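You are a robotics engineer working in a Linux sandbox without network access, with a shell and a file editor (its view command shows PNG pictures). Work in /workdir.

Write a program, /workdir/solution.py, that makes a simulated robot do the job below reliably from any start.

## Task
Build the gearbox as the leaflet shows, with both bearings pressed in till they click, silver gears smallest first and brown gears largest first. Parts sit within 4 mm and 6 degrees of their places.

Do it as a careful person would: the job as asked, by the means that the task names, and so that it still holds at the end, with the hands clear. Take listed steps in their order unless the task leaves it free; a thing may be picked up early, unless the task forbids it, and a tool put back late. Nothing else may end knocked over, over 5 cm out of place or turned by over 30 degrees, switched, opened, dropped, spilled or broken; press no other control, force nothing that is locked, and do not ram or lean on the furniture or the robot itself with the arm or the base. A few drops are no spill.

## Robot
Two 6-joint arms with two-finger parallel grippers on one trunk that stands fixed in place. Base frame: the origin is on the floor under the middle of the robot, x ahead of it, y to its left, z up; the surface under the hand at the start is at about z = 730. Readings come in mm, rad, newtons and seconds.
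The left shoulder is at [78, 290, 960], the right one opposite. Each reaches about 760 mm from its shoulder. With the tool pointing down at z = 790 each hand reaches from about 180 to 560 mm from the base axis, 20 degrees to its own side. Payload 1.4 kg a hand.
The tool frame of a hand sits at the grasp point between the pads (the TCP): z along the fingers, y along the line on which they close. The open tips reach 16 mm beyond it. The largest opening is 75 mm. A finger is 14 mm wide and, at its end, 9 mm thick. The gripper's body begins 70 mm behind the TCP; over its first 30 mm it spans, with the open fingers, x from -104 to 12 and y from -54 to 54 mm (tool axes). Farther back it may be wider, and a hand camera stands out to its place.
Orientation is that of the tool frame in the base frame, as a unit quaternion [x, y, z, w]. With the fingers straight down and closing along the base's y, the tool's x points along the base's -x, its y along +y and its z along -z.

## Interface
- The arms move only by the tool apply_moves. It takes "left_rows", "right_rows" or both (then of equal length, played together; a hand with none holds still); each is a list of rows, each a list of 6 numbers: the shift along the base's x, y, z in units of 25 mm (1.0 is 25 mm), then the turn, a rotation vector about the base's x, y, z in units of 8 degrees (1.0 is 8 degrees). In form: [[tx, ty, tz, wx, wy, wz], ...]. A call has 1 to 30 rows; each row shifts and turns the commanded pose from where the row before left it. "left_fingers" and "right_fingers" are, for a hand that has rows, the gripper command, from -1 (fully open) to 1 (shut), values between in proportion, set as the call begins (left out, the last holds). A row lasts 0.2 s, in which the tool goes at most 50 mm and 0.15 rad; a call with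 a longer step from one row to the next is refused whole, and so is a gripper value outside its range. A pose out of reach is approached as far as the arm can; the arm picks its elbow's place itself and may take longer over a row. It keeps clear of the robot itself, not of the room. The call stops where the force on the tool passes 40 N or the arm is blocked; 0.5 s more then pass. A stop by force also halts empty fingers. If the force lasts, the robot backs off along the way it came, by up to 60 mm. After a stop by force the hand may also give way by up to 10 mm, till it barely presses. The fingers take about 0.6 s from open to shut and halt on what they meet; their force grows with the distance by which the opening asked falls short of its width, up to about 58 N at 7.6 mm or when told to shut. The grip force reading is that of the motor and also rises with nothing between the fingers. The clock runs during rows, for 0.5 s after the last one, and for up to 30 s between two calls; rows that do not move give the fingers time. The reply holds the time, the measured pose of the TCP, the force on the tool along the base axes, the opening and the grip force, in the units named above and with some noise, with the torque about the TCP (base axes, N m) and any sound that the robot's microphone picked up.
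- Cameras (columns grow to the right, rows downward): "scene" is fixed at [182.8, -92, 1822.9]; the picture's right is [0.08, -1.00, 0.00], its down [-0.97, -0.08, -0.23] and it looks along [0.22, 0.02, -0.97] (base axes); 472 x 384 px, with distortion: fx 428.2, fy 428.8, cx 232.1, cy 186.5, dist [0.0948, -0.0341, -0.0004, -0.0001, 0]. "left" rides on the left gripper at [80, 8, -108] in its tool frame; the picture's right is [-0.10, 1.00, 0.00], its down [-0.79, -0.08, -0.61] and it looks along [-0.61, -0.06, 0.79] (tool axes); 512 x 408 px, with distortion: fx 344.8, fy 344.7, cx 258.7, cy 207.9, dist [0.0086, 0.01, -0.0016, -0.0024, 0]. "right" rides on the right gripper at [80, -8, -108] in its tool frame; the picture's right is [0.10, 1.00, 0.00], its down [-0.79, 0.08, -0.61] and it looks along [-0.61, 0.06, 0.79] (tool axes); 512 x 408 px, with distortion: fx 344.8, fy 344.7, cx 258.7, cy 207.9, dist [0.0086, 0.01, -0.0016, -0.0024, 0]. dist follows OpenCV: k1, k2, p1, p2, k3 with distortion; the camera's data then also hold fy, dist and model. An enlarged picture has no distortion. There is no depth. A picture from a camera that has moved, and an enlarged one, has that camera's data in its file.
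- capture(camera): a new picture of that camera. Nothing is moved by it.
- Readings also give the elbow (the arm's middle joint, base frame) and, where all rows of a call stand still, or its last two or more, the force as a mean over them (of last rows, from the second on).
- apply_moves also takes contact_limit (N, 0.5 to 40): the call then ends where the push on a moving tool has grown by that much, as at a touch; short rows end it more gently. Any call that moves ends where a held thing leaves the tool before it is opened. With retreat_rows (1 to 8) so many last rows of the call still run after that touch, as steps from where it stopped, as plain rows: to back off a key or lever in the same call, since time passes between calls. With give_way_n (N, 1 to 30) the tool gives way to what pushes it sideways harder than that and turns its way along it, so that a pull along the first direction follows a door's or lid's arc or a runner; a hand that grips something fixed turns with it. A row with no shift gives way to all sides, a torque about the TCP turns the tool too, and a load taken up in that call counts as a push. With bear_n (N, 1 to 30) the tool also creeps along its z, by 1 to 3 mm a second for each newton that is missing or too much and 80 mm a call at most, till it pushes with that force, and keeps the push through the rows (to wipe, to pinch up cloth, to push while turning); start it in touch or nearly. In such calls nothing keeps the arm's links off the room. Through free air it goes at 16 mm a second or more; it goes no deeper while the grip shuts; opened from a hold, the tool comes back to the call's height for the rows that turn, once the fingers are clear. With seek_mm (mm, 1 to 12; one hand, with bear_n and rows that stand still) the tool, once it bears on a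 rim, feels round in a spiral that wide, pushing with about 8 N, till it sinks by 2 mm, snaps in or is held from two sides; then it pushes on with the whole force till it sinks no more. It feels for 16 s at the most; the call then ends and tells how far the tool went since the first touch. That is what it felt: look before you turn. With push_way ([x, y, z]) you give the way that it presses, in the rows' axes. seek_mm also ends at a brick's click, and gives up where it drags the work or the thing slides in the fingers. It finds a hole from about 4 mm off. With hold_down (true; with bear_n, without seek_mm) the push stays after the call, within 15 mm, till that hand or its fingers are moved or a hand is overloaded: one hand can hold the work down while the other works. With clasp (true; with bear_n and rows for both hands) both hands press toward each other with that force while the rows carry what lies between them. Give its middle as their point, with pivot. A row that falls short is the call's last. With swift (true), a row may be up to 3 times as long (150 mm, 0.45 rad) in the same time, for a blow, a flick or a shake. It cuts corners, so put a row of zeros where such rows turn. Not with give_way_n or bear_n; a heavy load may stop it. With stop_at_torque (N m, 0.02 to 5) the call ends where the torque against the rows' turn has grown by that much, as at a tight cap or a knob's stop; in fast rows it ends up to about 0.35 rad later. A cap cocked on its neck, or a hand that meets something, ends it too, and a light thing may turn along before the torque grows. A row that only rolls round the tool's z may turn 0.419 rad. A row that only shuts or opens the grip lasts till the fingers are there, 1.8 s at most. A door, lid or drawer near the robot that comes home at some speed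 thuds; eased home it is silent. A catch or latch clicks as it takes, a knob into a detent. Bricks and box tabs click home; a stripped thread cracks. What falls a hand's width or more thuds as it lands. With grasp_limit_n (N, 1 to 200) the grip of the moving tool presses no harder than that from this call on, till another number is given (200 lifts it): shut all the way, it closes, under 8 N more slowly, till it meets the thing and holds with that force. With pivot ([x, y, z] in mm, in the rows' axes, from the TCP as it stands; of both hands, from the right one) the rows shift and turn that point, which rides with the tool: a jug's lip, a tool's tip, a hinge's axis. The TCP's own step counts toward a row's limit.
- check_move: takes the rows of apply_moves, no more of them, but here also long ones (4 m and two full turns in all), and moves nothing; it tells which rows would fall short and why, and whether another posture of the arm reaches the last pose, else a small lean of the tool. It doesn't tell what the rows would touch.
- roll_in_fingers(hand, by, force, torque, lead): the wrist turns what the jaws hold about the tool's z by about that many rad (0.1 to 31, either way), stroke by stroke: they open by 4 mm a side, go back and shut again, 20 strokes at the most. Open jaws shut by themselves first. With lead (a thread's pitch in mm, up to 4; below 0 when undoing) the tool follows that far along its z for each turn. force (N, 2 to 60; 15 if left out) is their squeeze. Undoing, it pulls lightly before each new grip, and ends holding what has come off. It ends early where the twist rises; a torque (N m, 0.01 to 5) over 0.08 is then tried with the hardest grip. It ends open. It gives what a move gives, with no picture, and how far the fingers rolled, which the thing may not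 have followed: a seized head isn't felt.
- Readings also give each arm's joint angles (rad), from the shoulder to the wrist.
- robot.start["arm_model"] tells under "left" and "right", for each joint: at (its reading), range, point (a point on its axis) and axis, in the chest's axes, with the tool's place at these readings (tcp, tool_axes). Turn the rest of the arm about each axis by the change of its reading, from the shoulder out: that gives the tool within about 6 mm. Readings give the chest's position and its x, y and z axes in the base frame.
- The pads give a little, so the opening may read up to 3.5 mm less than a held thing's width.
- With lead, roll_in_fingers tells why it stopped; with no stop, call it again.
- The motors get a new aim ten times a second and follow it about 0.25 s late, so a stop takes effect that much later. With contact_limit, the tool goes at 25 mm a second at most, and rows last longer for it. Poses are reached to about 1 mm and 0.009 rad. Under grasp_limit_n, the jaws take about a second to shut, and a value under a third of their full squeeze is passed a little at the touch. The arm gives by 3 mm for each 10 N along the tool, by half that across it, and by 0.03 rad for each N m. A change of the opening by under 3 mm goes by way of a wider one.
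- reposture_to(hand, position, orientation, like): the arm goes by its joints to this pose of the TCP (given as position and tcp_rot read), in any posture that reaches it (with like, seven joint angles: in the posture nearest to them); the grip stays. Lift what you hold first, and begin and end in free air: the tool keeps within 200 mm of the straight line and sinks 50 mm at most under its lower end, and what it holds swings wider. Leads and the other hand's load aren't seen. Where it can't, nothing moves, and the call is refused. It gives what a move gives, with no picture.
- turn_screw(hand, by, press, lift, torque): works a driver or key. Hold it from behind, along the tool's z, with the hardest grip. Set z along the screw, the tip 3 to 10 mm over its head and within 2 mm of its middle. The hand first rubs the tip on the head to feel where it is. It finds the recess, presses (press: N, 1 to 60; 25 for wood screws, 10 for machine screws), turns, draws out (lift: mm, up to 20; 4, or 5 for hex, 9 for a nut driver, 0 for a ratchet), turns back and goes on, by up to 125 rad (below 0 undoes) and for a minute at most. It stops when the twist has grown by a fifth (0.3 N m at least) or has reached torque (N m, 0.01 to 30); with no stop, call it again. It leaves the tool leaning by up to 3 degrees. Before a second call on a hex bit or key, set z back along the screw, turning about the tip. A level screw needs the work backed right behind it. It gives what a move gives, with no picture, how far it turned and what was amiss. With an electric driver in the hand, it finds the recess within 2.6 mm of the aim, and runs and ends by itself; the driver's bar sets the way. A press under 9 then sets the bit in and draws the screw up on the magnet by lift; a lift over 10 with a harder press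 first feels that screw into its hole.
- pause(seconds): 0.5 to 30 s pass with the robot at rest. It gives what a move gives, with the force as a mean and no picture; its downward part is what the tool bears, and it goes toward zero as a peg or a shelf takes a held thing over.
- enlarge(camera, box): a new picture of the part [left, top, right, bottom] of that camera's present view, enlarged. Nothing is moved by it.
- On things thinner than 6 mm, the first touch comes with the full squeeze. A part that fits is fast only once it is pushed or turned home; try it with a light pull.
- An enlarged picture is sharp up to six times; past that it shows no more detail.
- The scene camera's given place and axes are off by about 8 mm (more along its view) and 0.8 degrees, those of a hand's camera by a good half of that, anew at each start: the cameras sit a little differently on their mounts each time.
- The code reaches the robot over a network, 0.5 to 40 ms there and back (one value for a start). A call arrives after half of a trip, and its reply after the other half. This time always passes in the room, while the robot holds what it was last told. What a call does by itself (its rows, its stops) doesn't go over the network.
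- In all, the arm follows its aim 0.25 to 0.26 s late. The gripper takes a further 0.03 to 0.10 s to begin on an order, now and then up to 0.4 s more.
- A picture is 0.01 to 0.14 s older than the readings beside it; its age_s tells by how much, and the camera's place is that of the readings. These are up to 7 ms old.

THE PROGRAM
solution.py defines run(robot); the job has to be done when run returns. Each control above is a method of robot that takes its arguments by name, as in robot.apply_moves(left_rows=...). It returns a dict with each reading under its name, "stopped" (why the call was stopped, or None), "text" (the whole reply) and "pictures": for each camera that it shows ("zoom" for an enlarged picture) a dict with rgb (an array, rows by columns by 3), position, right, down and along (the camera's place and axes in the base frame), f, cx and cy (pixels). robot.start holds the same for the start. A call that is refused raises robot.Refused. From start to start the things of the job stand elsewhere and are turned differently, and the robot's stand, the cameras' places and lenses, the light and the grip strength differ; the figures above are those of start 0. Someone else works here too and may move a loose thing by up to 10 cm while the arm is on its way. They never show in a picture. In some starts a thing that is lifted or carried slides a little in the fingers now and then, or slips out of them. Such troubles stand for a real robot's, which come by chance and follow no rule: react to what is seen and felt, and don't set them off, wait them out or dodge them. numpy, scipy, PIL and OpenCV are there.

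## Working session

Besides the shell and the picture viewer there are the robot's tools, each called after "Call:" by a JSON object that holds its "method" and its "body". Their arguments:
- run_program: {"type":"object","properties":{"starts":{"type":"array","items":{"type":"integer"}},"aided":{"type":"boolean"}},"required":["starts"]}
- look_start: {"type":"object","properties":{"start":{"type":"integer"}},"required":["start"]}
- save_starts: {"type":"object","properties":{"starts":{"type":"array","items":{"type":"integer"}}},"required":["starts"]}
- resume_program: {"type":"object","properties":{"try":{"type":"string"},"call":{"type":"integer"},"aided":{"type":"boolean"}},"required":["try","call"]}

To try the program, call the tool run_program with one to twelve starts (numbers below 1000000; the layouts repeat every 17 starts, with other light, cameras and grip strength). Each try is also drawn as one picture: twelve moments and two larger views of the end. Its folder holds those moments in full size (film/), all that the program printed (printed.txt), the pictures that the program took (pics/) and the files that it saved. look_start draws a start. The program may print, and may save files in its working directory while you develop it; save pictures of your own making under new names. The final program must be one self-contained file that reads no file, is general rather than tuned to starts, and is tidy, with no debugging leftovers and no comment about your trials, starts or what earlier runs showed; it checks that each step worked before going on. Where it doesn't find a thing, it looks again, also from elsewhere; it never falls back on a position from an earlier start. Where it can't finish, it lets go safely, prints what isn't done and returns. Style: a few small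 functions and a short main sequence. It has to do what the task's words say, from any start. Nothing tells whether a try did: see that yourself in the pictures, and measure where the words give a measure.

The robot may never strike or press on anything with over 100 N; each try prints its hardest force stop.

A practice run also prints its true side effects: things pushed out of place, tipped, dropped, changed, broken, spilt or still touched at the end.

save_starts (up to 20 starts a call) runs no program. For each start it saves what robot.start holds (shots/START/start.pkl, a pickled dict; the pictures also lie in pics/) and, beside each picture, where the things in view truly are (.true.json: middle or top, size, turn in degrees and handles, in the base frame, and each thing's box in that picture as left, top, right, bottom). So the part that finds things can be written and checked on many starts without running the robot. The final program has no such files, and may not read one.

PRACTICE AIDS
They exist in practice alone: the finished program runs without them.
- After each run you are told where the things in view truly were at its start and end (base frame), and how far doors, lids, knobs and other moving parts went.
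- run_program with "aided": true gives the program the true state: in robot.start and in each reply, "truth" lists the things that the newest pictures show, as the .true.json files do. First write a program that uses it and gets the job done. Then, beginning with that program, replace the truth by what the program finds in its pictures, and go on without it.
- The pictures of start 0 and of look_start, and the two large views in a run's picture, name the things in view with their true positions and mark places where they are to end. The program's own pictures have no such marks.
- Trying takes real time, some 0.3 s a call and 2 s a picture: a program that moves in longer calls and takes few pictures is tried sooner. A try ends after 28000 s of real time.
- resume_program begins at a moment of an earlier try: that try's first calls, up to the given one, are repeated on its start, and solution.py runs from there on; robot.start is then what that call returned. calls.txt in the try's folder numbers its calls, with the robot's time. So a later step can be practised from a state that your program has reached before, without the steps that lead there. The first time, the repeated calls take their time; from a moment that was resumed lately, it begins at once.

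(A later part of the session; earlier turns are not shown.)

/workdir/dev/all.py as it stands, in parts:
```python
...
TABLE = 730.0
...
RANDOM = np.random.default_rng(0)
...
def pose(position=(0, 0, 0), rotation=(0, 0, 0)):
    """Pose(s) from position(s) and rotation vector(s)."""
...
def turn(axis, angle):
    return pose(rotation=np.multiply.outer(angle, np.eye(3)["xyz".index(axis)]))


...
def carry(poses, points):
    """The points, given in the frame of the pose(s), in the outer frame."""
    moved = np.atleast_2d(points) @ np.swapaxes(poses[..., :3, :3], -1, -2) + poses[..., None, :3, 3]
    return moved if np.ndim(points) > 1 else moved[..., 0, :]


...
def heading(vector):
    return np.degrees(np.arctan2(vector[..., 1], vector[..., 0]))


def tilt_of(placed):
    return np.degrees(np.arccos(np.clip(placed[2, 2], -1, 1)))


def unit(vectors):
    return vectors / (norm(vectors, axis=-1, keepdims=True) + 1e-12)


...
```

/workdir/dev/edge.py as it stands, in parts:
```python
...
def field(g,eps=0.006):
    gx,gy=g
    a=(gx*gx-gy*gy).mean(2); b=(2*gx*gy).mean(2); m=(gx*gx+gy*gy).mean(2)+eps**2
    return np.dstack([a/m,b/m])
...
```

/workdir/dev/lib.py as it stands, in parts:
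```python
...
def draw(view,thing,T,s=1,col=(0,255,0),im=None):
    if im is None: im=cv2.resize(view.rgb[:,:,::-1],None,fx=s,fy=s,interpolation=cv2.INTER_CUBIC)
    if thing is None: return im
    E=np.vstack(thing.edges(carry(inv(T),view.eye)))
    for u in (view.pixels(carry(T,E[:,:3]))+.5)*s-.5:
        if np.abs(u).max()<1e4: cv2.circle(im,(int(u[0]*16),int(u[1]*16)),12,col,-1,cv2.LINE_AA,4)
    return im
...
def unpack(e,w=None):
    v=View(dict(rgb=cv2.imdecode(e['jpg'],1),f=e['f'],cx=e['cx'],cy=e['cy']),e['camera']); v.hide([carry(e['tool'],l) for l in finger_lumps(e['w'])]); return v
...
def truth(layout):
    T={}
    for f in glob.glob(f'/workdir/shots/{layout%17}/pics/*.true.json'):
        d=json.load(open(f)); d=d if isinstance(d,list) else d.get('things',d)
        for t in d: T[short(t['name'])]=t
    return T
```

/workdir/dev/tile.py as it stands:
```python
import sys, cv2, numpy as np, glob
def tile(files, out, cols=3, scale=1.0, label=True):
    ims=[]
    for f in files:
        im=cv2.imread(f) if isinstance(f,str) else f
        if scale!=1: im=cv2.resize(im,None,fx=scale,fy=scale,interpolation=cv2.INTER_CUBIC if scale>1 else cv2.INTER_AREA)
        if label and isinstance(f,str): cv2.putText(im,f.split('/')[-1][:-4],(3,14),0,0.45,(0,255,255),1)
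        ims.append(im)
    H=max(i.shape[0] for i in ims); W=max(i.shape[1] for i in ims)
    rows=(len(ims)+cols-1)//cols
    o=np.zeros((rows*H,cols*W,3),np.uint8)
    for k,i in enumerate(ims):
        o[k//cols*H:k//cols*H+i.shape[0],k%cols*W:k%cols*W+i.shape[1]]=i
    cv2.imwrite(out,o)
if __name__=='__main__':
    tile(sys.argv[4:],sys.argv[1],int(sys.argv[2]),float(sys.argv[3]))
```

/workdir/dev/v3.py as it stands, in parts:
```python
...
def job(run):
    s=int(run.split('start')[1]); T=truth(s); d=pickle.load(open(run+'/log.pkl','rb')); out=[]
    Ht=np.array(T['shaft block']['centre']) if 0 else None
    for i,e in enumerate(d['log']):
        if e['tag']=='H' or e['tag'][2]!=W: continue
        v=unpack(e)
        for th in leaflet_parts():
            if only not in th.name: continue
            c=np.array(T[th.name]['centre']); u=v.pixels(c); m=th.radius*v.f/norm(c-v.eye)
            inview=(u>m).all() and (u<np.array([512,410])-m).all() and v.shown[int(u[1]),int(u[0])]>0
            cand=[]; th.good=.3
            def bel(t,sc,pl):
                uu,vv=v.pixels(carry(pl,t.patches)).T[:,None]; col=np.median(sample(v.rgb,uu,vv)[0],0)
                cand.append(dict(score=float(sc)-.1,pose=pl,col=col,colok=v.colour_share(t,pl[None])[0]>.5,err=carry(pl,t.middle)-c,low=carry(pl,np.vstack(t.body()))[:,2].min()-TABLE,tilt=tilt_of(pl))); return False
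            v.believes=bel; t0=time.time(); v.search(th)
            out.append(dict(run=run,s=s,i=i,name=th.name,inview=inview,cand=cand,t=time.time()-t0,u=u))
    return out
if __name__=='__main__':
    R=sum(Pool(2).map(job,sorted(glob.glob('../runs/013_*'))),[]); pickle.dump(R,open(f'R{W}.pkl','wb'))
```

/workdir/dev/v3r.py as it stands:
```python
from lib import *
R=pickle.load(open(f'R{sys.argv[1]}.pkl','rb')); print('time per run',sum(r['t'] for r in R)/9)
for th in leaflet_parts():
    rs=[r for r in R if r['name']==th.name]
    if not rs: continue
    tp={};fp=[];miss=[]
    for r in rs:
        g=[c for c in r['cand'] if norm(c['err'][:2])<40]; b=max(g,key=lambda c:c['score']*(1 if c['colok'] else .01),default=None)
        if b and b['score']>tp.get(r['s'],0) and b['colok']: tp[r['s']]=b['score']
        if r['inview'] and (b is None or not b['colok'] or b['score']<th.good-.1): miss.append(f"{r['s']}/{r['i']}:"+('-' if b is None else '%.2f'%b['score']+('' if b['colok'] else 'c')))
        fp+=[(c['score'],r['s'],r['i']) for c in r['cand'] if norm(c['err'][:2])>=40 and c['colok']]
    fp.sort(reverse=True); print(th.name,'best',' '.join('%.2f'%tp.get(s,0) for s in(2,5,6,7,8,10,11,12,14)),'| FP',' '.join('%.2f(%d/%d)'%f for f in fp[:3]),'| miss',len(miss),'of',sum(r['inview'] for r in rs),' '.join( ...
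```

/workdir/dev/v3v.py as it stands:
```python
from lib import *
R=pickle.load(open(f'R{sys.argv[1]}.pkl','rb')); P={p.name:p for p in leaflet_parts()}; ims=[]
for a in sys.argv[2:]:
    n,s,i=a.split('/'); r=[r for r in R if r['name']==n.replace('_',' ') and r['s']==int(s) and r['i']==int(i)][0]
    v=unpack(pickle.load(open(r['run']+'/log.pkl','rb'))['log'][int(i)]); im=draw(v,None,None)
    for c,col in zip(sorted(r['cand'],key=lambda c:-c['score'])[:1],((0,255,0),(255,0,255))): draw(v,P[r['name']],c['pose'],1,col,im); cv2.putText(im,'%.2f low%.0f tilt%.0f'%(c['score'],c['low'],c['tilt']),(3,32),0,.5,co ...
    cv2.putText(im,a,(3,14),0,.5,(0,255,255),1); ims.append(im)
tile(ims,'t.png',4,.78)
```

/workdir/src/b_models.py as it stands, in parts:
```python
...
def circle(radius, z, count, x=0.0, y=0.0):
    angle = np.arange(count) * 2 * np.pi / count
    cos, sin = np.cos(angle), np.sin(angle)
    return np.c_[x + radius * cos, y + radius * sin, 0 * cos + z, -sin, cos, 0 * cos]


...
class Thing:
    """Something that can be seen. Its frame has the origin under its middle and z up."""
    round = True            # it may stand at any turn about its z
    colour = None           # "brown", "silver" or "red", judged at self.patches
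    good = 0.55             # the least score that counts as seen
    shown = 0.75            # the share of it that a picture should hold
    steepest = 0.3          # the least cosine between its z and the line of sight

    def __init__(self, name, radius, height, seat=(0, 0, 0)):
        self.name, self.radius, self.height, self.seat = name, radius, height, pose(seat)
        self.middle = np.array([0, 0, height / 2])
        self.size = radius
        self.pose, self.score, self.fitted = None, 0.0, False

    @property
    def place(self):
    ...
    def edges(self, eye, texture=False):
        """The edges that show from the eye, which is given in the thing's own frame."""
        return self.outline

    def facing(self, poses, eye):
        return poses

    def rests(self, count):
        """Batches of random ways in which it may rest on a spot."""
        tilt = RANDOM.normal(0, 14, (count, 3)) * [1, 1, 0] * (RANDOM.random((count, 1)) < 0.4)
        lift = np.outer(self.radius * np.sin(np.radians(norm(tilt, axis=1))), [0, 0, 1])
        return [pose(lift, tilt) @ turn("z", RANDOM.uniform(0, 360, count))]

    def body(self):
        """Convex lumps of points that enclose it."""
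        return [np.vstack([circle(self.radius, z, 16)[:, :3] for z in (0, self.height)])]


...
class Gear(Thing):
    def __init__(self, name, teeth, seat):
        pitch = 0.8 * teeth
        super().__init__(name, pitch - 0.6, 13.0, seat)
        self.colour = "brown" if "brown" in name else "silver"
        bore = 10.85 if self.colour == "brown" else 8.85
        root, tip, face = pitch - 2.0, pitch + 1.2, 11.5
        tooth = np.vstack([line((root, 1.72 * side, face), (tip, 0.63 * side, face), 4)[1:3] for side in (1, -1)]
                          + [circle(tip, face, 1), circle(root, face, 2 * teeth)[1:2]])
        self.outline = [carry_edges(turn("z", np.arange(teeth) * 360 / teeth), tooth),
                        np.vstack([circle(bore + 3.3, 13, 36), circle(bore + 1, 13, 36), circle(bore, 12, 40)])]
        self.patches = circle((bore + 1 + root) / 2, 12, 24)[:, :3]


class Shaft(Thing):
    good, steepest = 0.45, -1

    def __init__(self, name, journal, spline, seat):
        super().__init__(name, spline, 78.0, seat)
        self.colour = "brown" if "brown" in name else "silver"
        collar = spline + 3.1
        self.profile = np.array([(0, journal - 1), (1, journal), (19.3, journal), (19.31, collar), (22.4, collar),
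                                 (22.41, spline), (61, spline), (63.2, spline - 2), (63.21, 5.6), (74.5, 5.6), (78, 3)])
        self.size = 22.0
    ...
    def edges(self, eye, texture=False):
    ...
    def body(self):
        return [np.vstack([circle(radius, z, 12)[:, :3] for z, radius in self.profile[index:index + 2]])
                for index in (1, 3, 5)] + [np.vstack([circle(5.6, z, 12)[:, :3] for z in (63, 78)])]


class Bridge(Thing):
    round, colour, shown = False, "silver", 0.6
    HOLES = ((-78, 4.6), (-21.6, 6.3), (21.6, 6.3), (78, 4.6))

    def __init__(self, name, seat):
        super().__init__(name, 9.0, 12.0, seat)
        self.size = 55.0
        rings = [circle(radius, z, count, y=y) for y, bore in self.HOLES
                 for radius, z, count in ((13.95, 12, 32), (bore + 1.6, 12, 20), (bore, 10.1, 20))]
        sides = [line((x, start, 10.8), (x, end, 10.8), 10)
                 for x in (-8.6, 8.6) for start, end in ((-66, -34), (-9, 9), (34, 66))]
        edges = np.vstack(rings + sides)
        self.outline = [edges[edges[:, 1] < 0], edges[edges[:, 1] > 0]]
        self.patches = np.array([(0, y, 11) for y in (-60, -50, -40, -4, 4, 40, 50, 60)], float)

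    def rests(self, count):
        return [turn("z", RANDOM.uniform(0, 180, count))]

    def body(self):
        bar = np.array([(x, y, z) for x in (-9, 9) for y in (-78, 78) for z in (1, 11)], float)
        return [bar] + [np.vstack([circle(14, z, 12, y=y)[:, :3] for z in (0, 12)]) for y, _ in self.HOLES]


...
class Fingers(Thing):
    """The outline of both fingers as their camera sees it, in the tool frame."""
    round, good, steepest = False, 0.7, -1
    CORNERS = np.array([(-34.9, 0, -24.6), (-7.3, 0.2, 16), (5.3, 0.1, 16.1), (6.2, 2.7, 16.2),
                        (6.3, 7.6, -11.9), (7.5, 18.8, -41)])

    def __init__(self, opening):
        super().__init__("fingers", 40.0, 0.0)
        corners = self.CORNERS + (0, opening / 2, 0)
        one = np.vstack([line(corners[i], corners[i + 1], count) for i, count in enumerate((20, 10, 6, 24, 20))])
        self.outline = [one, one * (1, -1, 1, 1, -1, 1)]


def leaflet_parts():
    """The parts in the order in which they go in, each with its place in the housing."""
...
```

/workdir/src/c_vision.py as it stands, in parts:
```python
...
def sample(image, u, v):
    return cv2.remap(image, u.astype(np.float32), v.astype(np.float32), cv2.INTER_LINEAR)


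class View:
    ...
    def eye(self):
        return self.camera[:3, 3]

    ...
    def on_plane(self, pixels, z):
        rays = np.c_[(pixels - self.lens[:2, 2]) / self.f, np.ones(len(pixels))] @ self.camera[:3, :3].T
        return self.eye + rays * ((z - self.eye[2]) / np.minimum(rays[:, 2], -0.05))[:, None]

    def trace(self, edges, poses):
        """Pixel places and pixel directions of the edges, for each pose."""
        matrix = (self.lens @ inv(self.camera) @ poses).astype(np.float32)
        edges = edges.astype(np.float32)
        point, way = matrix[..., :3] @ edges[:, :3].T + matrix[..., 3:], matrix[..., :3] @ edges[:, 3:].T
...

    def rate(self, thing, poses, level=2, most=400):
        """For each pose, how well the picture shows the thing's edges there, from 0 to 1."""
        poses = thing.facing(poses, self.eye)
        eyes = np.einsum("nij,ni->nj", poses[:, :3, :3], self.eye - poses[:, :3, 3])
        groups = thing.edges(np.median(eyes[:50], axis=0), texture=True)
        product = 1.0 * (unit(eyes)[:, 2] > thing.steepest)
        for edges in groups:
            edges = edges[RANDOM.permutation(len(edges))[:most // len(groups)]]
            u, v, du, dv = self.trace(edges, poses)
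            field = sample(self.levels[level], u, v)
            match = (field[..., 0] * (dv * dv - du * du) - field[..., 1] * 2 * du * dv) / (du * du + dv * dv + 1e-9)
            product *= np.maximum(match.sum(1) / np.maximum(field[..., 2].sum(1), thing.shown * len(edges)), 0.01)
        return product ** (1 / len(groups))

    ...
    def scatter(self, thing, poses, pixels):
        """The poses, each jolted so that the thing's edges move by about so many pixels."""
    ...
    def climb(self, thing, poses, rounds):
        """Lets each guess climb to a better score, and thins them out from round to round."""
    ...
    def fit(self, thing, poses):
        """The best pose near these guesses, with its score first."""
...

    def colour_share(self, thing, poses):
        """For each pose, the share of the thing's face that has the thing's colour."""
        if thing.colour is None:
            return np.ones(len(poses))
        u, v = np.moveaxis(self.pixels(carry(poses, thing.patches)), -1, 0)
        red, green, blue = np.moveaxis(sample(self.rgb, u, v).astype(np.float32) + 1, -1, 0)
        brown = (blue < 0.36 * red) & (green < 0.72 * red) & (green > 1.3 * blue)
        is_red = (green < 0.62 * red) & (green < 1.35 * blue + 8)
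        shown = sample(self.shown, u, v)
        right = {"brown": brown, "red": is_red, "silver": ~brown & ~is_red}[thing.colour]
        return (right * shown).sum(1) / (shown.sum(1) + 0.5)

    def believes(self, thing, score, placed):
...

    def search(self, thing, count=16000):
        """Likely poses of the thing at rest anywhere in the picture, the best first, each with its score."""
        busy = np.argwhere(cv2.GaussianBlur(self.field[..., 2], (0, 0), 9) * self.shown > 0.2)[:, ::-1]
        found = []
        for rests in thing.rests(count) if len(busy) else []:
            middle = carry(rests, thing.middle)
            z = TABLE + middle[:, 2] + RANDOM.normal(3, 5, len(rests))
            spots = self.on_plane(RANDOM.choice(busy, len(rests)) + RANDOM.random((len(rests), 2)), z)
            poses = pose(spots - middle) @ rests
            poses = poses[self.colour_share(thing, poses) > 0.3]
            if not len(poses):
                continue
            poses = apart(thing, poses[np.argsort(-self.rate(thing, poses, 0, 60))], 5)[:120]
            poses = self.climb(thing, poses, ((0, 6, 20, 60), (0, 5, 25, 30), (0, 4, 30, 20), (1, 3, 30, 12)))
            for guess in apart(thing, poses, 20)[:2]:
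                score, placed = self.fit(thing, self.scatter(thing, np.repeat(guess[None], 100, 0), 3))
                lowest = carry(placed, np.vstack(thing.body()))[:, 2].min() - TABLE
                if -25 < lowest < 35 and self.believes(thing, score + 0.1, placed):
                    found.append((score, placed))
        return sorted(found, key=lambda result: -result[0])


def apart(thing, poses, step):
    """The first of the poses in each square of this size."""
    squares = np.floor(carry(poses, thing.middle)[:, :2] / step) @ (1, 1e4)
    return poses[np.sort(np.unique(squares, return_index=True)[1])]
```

View /workdir/start0/pics/000_scene.png

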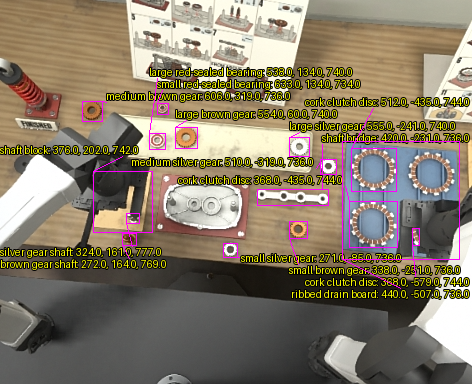

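```bash
cd /workdir/dev && python3 v3r.py 260
```

```text
time per run 29.686883158153957
small bearing best 0.00 0.99 0.98 0.99 0.96 0.96 0.96 0.98 0.97 | FP 0.58(11/15) 0.56(6/15) 0.55(10/15) | miss 1 of 10 11/2:-
large bearing best 0.00 1.00 0.90 0.99 0.99 0.99 0.97 0.99 0.99 | FP 0.57(14/6) 0.54(14/8) 0.48(11/17) | miss 0 of 7 
silver shaft best 0.00 0.44 0.57 0.68 0.61 0.54 0.57 0.46 0.00 | FP 0.89(5/12) 0.85(8/15) 0.82(7/12) | miss 5 of 11 12/2:- 14/4:- 14/17:- 5/10:- 8/10:-
brown shaft best 0.00 0.60 0.61 0.60 0.00 0.31 0.50 0.66 0.62 | FP 0.51(12/4) 0.48(10/17) 0.42(10/10) | miss 2 of 10 10/4:0.31 8/10:-
large brown gear best 0.58 0.76 0.78 0.92 0.61 0.68 0.00 0.78 0.73 | FP 0.51(12/10) 0.49(10/19) 0.49(10/6) | miss 2 of 7 11/4:- 11/6:0.00c
small silver gear best 0.00 0.90 0.00 0.00 0.00 0.00 0.87 0.00 0.85 | FP 0.57(5/25) 0.52(12/12) 0.52(12/12) | miss 6 of 9 12/6:- 12/19:- 6/19:- 7/4:- 7/6:- 8/10:-
medium brown gear best 0.00 0.81 0.76 0.82 0.80 0.82 0.00 0.74 0.90 | FP 0.58(6/23) 0.57(14/8) 0.56(12/19) | miss 0 of 7 
medium silver gear best 0.77 0.91 0.00 0.91 0.00 0.93 0.86 0.00 0.59 | FP 0.51(5/19) 0.51(12/25) 0.50(2/11) | miss 5 of 10 12/21:- 2/7:- 6/4:- 6/17:- 8/21:-
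small brown gear best 0.00 0.76 0.77 0.83 0.68 0.00 0.66 0.72 0.82 | FP 0.54(11/12) 0.50(10/19) 0.46(10/19) | miss 2 of 9 10/4:- 2/9:-
large silver gear best 0.00 0.82 0.00 0.00 0.93 0.00 0.00 0.91 0.93 | FP 0.51(12/2) 0.50(2/9) 0.49(12/21) | miss 6 of 9 10/19:- 11/10:- 5/23:- 6/4:- 6/6:- 7/6:-
bridge best 0.94 0.93 0.93 0.90 0.90 0.84 0.89 0.84 0.83 | FP 0.55(12/6) 0.53(6/6) 0.53(14/6) | miss 0 of 9 
```

```bash
cd /workdir/dev && python3 - <<'E'
import re
s=open('../src/c_vision.py').read()
s=s.replace("""        product = 1.0 * (unit(eyes)[:, 2] > thing.steepest)
""","""        shares = []
""").replace("""            product *= np.maximum(match.sum(1) / np.maximum(field[..., 2].sum(1), thing.shown * len(edges)), 0.01)
        return product ** (1 / len(groups))""","""            shares.append(match.sum(1) / np.maximum(field[..., 2].sum(1), thing.shown * len(edges)))
        score = np.prod(np.maximum(shares, 0.01), 0) ** (1 / len(groups)) if level else np.mean(shares, 0)
        return score * thing.in_sight(unit(eyes)[:, 2])""")
open('../src/c_vision.py','w').write(s)
s=open('../src/b_models.py').read()
s=s.replace("""    steepest = 0.3          # the least cosine between its z and the line of sight
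""","""    sight = (0.3, 1.1)      # the range of the cosine between its z and the line of sight
""").replace("""    def facing(self, poses, eye):
        return poses

""","""    def in_sight(self, cosine):
        return (self.sight[0] < cosine) & (cosine < self.sight[1])

    def facing(self, poses, eye):
        return poses

""").replace("good, steepest = 0.45, -1","good, sight = 0.45, (-0.9, 0.9)").replace("round, good, steepest = False, 0.7, -1","round, good, sight = False, 0.7, (-1.1, 1.1)")
open('../src/b_models.py','w').write(s)
E
python3 v3.py 260 silver && python3 v3r.py 260
```

```text
time per run 17.855668279859756
silver shaft best 0.00 0.00 0.57 0.68 0.61 0.54 0.58 0.44 0.47 | FP 0.59(11/12) 0.47(12/2) 0.46(12/25) | miss 4 of 11 12/2:- 14/17:0.33 5/4:- 5/10:-
small silver gear best 0.00 0.90 0.00 0.83 0.79 0.00 0.87 0.00 0.86 | FP 0.57(5/25) 0.54(5/25) 0.53(5/17) | miss 4 of 9 12/6:- 12/19:- 6/19:- 7/4:-
medium silver gear best 0.76 0.90 0.00 0.91 0.00 0.93 0.86 0.00 0.74 | FP 0.53(8/10) 0.52(12/2) 0.52(5/19) | miss 5 of 10 12/21:- 2/7:- 6/4:- 6/17:- 8/21:-
large silver gear best 0.00 0.82 0.80 0.70 0.94 0.88 0.00 0.92 0.93 | FP 0.53(2/11) 0.52(2/9) 0.49(11/10) | miss 3 of 9 11/10:- 5/23:- 6/4:-
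```

```bash
cd /workdir/dev && python3 v3v.py 260 small_silver_gear/12/6 small_silver_gear/12/19 small_silver_gear/6/19 small_silver_gear/7/4 medium_silver_gear/12/21 medium_silver_gear/2/7 medium_silver_gear/6/17 medium_silver_gear/8/21 large_silver_gear/11/10 large_silver_gear/5/23 silver_shaft/12/2 silver_shaft/5/4 silver_shaft/5/10 silver_shaft/11/12 silver_shaft/14/17 large_silver_gear/6/4
```

```text
(no output)
```

View /workdir/dev/t.png

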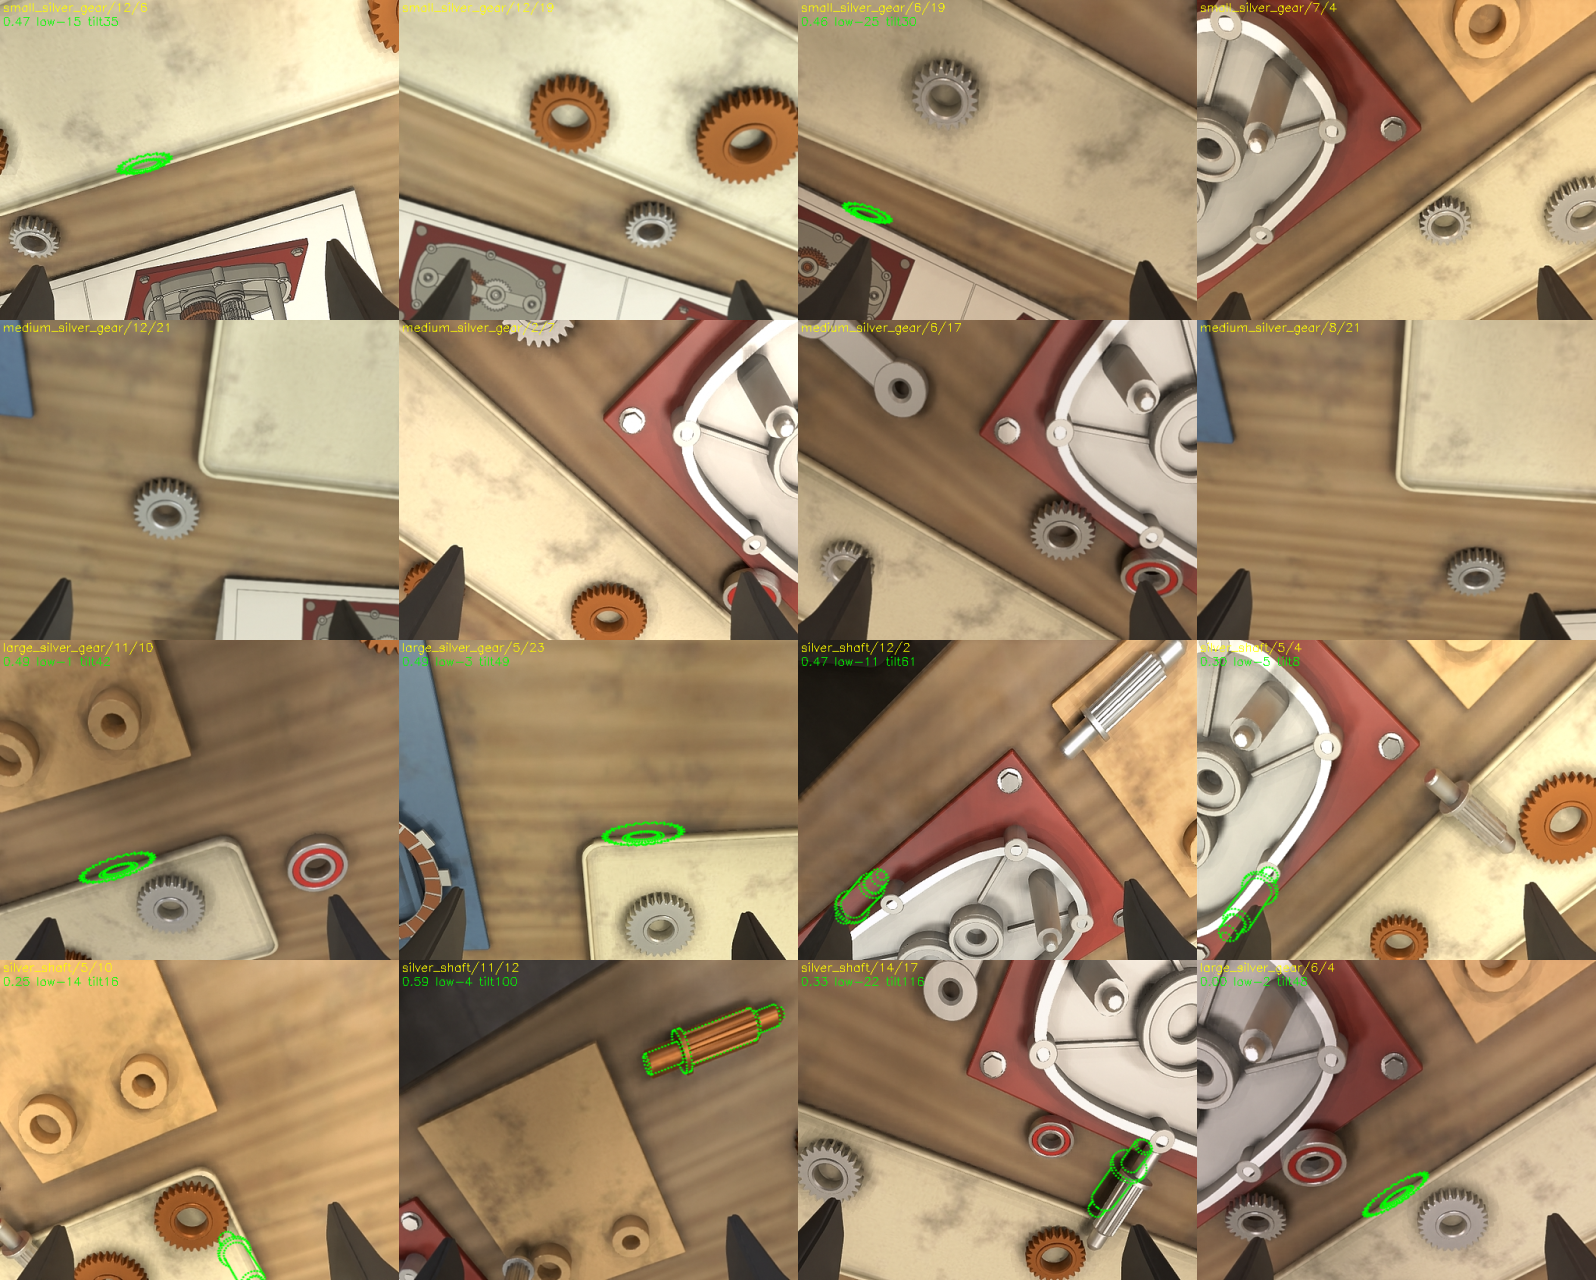

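```bash
cd /workdir/dev && python3 - <<'E'
s=open('../src/c_vision.py').read()
a=s.index("    def search(self"); 
s=s[:a]+'''    def spots(self, thing, count):
        """Random spots where edges are dense, and the heading along which the edges run there."""
        field = cv2.GaussianBlur(self.field, (0, 0), 9)
        busy = (field[..., 2] - thing.curved * norm(field[..., :2], axis=2)) * self.shown
        weight = np.maximum(busy - 0.12, 0).ravel() ** 2 + 1e-9
        v, u = np.divmod(RANDOM.choice(busy.size, count, p=weight / weight.sum()), busy.shape[1])
        grain = np.arctan2(field[v, u, 1], field[v, u, 0]) / 2
        pixels, along = np.c_[u, v] + RANDOM.random((count, 2)), np.c_[-np.sin(grain), np.cos(grain)]
        return pixels, heading(self.on_plane(pixels + along, TABLE) - self.on_plane(pixels, TABLE))

    def search(self, thing, count=8000):
        """Likely poses of the thing at rest anywhere in the picture, the best first, each with its score."""
        pixels, grain = self.spots(thing, count)
        found = []
        for rests in thing.rests(grain + RANDOM.normal(0, 4, count) + RANDOM.choice((0, 180), count)):
            middle = carry(rests, thing.middle)
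            poses = pose(self.on_plane(pixels, TABLE + middle[:, 2] + RANDOM.normal(3, 5, count)) - middle) @ rests
            poses = poses[self.colour_share(thing, poses) > 0.3]
            if not len(poses):
                continue
            poses = apart(thing, poses[np.argsort(-self.rate(thing, poses, 0, 60))], 5)[:100]
            poses = self.climb(thing, poses, ((0, 5, 20, 50), (0, 4, 25, 30), (1, 3, 30, 20), (1, 3, 30, 12)))
            for guess in apart(thing, poses, 20)[:2]:
                score, placed = self.fit(thing, self.scatter(thing, np.repeat(guess[None], 100, 0), 3))
                lowest = carry(placed, np.vstack(thing.body()))[:, 2].min() - TABLE
                if -25 < lowest < 35 and self.believes(thing, score + 0.1, placed):
                    found.append((score, placed))
        return sorted(found, key=lambda result: -result[0])


'''+s[s.index("def apart"):]
s=s.replace("""        return score * thing.in_sight(unit(eyes)[:, 2])""","""        return score * thing.in_sight(unit(eyes)[:, 2])""")
s=s.replace("""        brown = (blue < 0.36 * red) & (green < 0.72 * red) & (green > 1.3 * blue)""","""        brown = (blue < 0.45 * red) & (green < 0.7 * red) & (green > 1.3 * blue)""")
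s=s.replace('''"silver": ~brown & ~is_red}''','''"silver": blue > 0.6 * red}''')
open('../src/c_vision.py','w').write(s)
s=open('../src/b_models.py').read()
s=s.replace('''    def rests(self, count):
        """Batches of random ways in which it may rest on a spot."""
        tilt = RANDOM.normal(0, 14, (count, 3)) * [1, 1, 0] * (RANDOM.random((count, 1)) < 0.4)
        lift = np.outer(self.radius * np.sin(np.radians(norm(tilt, axis=1))), [0, 0, 1])
        return [pose(lift, tilt) @ turn("z", RANDOM.uniform(0, 360, count))]
''','''    def rests(self, grain):
        """Batches of random ways in which it may rest on spots whose edges run along these headings."""
        tilt = RANDOM.uniform(0, 35, len(grain)) * (RANDOM.random(len(grain)) < 0.5)
        lift = pose(np.outer(self.radius * np.sin(np.radians(tilt)), (0, 0, 1)))
        before, after = turn("z", RANDOM.uniform(0, 360, (2, len(grain))))
        return [lift @ before @ turn("x", tilt) @ after]
''').replace('''    def rests(self, count):
        lying = (pose((0, 0, 11)) @ turn("z", RANDOM.uniform(0, 360, count))
                 @ turn("y", RANDOM.normal(90, 6, count)) @ pose(-self.middle))
        return [np.tile(np.eye(4), (count // 2, 1, 1)), lying]
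''','''    def rests(self, grain):
        lying = pose((0, 0, 11)) @ turn("z", grain) @ turn("y", RANDOM.normal(90, 6, len(grain))) @ pose(-self.middle)
        return [turn("z", grain), lying]
''').replace('''    def rests(self, count):
        return [turn("z", RANDOM.uniform(0, 180, count))]
''','''    def rests(self, grain):
        return [turn("z", grain + 90)]
''').replace('''    def rests(self, count):
        return [pose(rotation=RANDOM.normal(0, (3, 3, 6), (count, 3)))]
''','''    def rests(self, grain):
        return [pose(rotation=RANDOM.normal(0, (3, 3, 6), (len(grain), 3)))]
''').replace('''    sight = (0.3, 1.1)      #''','''    curved = 1.0            # how much straight edges count against a spot being its middle
    sight = (0.4, 1.1)      #''').replace("good, sight = 0.45, (-0.9, 0.9)","good, curved, sight = 0.45, 0.0, (-0.9, 0.9)").replace('round, colour, shown = False, "silver", 0.6','round, colour, shown, curved = False, "silver", 0.6, 0.0')
open('../src/b_models.py','w').write(s)
E
python3 v3.py 260 && python3 v3r.py 260
```

```text
time per run 31.637267457114326
small bearing best 0.00 0.99 0.98 0.98 0.96 0.96 0.96 0.98 0.97 | FP 0.58(11/8) 0.57(11/15) 0.57(8/2) | miss 1 of 10 11/2:-
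large bearing best 0.00 0.99 0.91 0.99 0.99 0.99 0.97 0.99 0.99 | FP 0.50(14/12) 0.46(10/19) 0.44(10/6) | miss 0 of 7 
silver shaft best 0.00 0.00 0.58 0.00 0.43 0.54 0.58 0.42 0.48 | FP 0.46(12/2) 0.45(14/2) 0.44(7/23) | miss 7 of 11 12/2:- 14/17:- 5/4:- 5/10:- 7/8:0.68c 7/10:0.60c 8/10:-
brown shaft best 0.00 0.59 0.00 0.60 0.00 0.57 0.58 0.66 0.61 | FP 0.47(10/17) 0.36(10/17) 0.35(7/23) | miss 4 of 10 10/4:0.36c 12/17:0.21c 6/15:- 8/10:0.00c
large brown gear best 0.67 0.76 0.77 0.92 0.62 0.68 0.67 0.78 0.74 | FP 0.51(10/19) 0.49(5/6) 0.48(10/19) | miss 0 of 7 
small silver gear best 0.00 0.90 0.72 0.83 0.80 0.54 0.88 0.79 0.87 | FP 0.57(5/25) 0.57(5/25) 0.55(2/13) | miss 0 of 9 
medium brown gear best 0.00 0.80 0.77 0.81 0.80 0.83 0.00 0.75 0.91 | FP 0.58(14/8) 0.56(12/19) 0.56(14/8) | miss 0 of 7 
medium silver gear best 0.76 0.91 0.81 0.91 0.74 0.94 0.86 0.80 0.74 | FP 0.57(12/25) 0.55(11/2) 0.53(14/25) | miss 1 of 10 2/7:-
small brown gear best 0.75 0.75 0.76 0.84 0.69 0.65 0.66 0.72 0.81 | FP 0.53(10/19) 0.50(10/19) 0.49(10/6) | miss 0 of 9 
large silver gear best 0.00 0.82 0.80 0.72 0.93 0.89 0.69 0.91 0.93 | FP 0.53(2/13) 0.53(2/13) 0.50(5/25) | miss 0 of 9 
bridge best 0.94 0.93 0.93 0.90 0.90 0.84 0.89 0.84 0.83 | FP 0.53(12/19) 0.52(8/19) 0.51(14/15) | miss 0 of 9 
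```

```bash
cd /workdir/dev && cat > v4.py <<'E'
from lib import *
# crops round the true shafts in every survey view
ims=[]
for run in sorted(glob.glob('../runs/013_*')):
    s=int(run.split('start')[1]); T=truth(s); d=pickle.load(open(run+'/log.pkl','rb'))
    for i,e in enumerate(d['log']):
        if e['tag']=='H' or e['tag'][2]!=260: continue
        v=unpack(e)
        for n in('silver shaft','brown shaft'):
            u=v.pixels(np.array(T[n]['centre']))
            if (u>30).all() and (u<np.array([482,380])).all():
                im=cv2.getRectSubPix(v.rgb[:,:,::-1].copy(),(190,190),tuple(map(float,u))); cv2.putText(im,f'{n[:3]}/{s}/{i}',(3,14),0,.5,(0,255,255),1); ims.append(im)
tile(ims,'t.png',7,1)
E
python3 v4.py
```

```text
(no output)
```

View /workdir/dev/t.png

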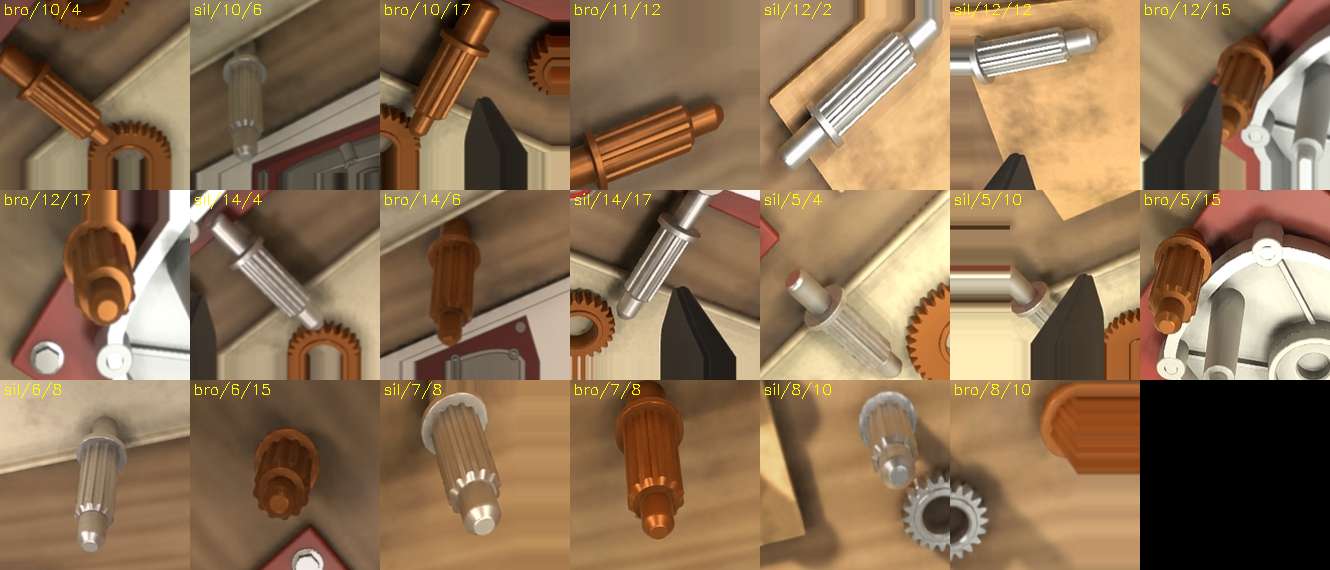

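```bash
cd /workdir/dev && python3 - <<'E'
s=open('../src/c_vision.py').read()
s=s.replace('''        brown = (blue < 0.45 * red) & (green < 0.7 * red) & (green > 1.3 * blue)''','''        brown = (blue < 0.42 * red) & (green < 0.68 * red) & (green > 1.3 * blue)''')
s=s.replace('''"silver": blue > 0.6 * red}''','''"silver": blue > 0.6 * red, "shiny": ~brown & ~is_red}''')
open('../src/c_vision.py','w').write(s)
s=open('../src/b_models.py').read()
s=s.replace('''        self.colour = "brown" if "brown" in name else "silver"
        collar''','''        self.colour = "brown" if "brown" in name else "shiny"
        collar''').replace("(-0.9, 0.9)","(-0.95, 0.97)")
open('../src/b_models.py','w').write(s)
E
cat > v5.py <<'E'
from lib import *
P={p.name:p for p in leaflet_parts()}; ims=[]
for a in 'bro/10/4 sil/10/6 bro/10/17 bro/11/12 sil/12/2 sil/14/4 bro/14/6 sil/14/17 sil/5/4 bro/5/15 sil/6/8 bro/6/15 sil/7/8 bro/7/8 sil/8/10'.split():
    n,s,i=a.split('/'); th=P[{'bro':'brown','sil':'silver'}[n]+' shaft']; e=pickle.load(open(f'../runs/013_start{s}/log.pkl','rb'))['log'][int(i)]; v=unpack(e)
    t=truth(int(s))[th.name]; c=np.array(t['centre']); N=6000
    best=None
    for rep in range(3):
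        R=th.rests(RANDOM.uniform(0,360,N))[int(t.get('tilt',0)>45)]
        poses=pose(c+RANDOM.normal(0,7,(N,3))-carry(R,th.middle))@R
        r=v.fit(th,v.climb(th,poses[np.argsort(-v.rate(th,poses,0,60))[:100]],((0,5,20,50),(0,4,25,30),(1,3,30,20))))
        if best is None or r[0]>best[0]: best=r
    T=best[1]; uu,vv=v.pixels(carry(T,th.patches)).T[:,None]; col=np.median(sample(v.rgb,uu,vv)[0],0)
    S=2; im=draw(v,None,None,S); out=[]
    for g in th.edges(carry(inv(T),v.eye),True):
        u,w,du,dv=v.trace(g,T[None]); f=sample(v.levels[2],u,w); m=((f[...,0]*(dv*dv-du*du)-f[...,1]*2*du*dv)/(du*du+dv*dv))[0]; out.append(m.mean())
        for x,y,k in zip(u[0],w[0],m): cv2.circle(im,(int(x*S+.5),int(y*S+.5)),1,(0,255,0) if k>.4 else (0,0,255) if k<0 else (255,0,0),-1)
    print(a,'%.2f'%best[0],np.array(out),col,col[1:]/col[0],carry(T,th.middle)-c,'tilt %.0f'%tilt_of(T),t.get('tilt',0))
    ims.append(cv2.getRectSubPix(im,(320,320),tuple(map(float,v.pixels(carry(T,th.middle))*S))))
tile(ims,'t.png',5,1)
E
python3 v5.py
```

```text
bro/10/4 0.37 [0.16 0.82] [129.5  76.   33.5] [0.59 0.26] [ 33.51 -68.65 -73.72] tilt 59 79
sil/10/6 0.54 [0.59 0.5 ] [110.   96.5  73. ] [0.88 0.66] [ -7.48 -19.58  -5.2 ] tilt 0 0
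bro/10/17 0.54 [0.38 0.86] [124.5  75.   38.5] [0.6  0.31] [ -6.79 -19.26  -1.06] tilt 82 79
bro/11/12 0.46 [0.22 0.83] [153.5  92.   47.5] [0.6  0.31] [ 16.87 -10.91 -28.57] tilt 57 94
sil/12/2 0.42 [0.2  0.76] [225.  222.5 218. ] [0.99 0.97] [-3.07  1.2   5.69] tilt 101 94
sil/14/4 0.48 [0.36 0.64] [121. 110.  99.] [0.91 0.82] [-6.44 -5.45 -6.95] tilt 85 86
bro/14/6 0.61 [0.57 0.66] [84.  41.5 14. ] [0.49 0.17] [  0.68 -14.65 -11.24] tilt 3 0
sil/14/17 0.55 [0.39 0.81] [158. 147. 134.] [0.93 0.85] [ -7.86  -6.88 -10.48] tilt 85 86
sil/5/4 0.44 [0.39 0.52] [170.  154.5 129.5] [0.91 0.76] [ 21.36 -18.3  -17.89] tilt 93 101
bro/5/15 0.61 [0.54 0.71] [103.5  53.   19.5] [0.51 0.19] [ 25.1  -15.57 -20.58] tilt 2 0
sil/6/8 0.58 [0.52 0.65] [149. 127. 103.] [0.85 0.69] [ 9.37 -1.82 -6.01] tilt 1 0
bro/6/15 0.24 [0.2 0.3] [115.  88.  65.] [0.77 0.57] [ 19.85  10.08 -13.29] tilt 11 0
sil/7/8 0.68 [0.63 0.61] [153. 114.  76.] [0.75 0.5 ] [-6.69 -3.44 -3.44] tilt 1 0
bro/7/8 0.60 [0.68 0.53] [127.5  61.   21.5] [0.48 0.17] [-4.28 -3.84 -4.56] tilt 1 0
sil/8/10 0.51 [0.63 0.43] [141.5 114.5  86. ] [0.81 0.61] [-7.88 15.79 -6.67] tilt 1 0
```

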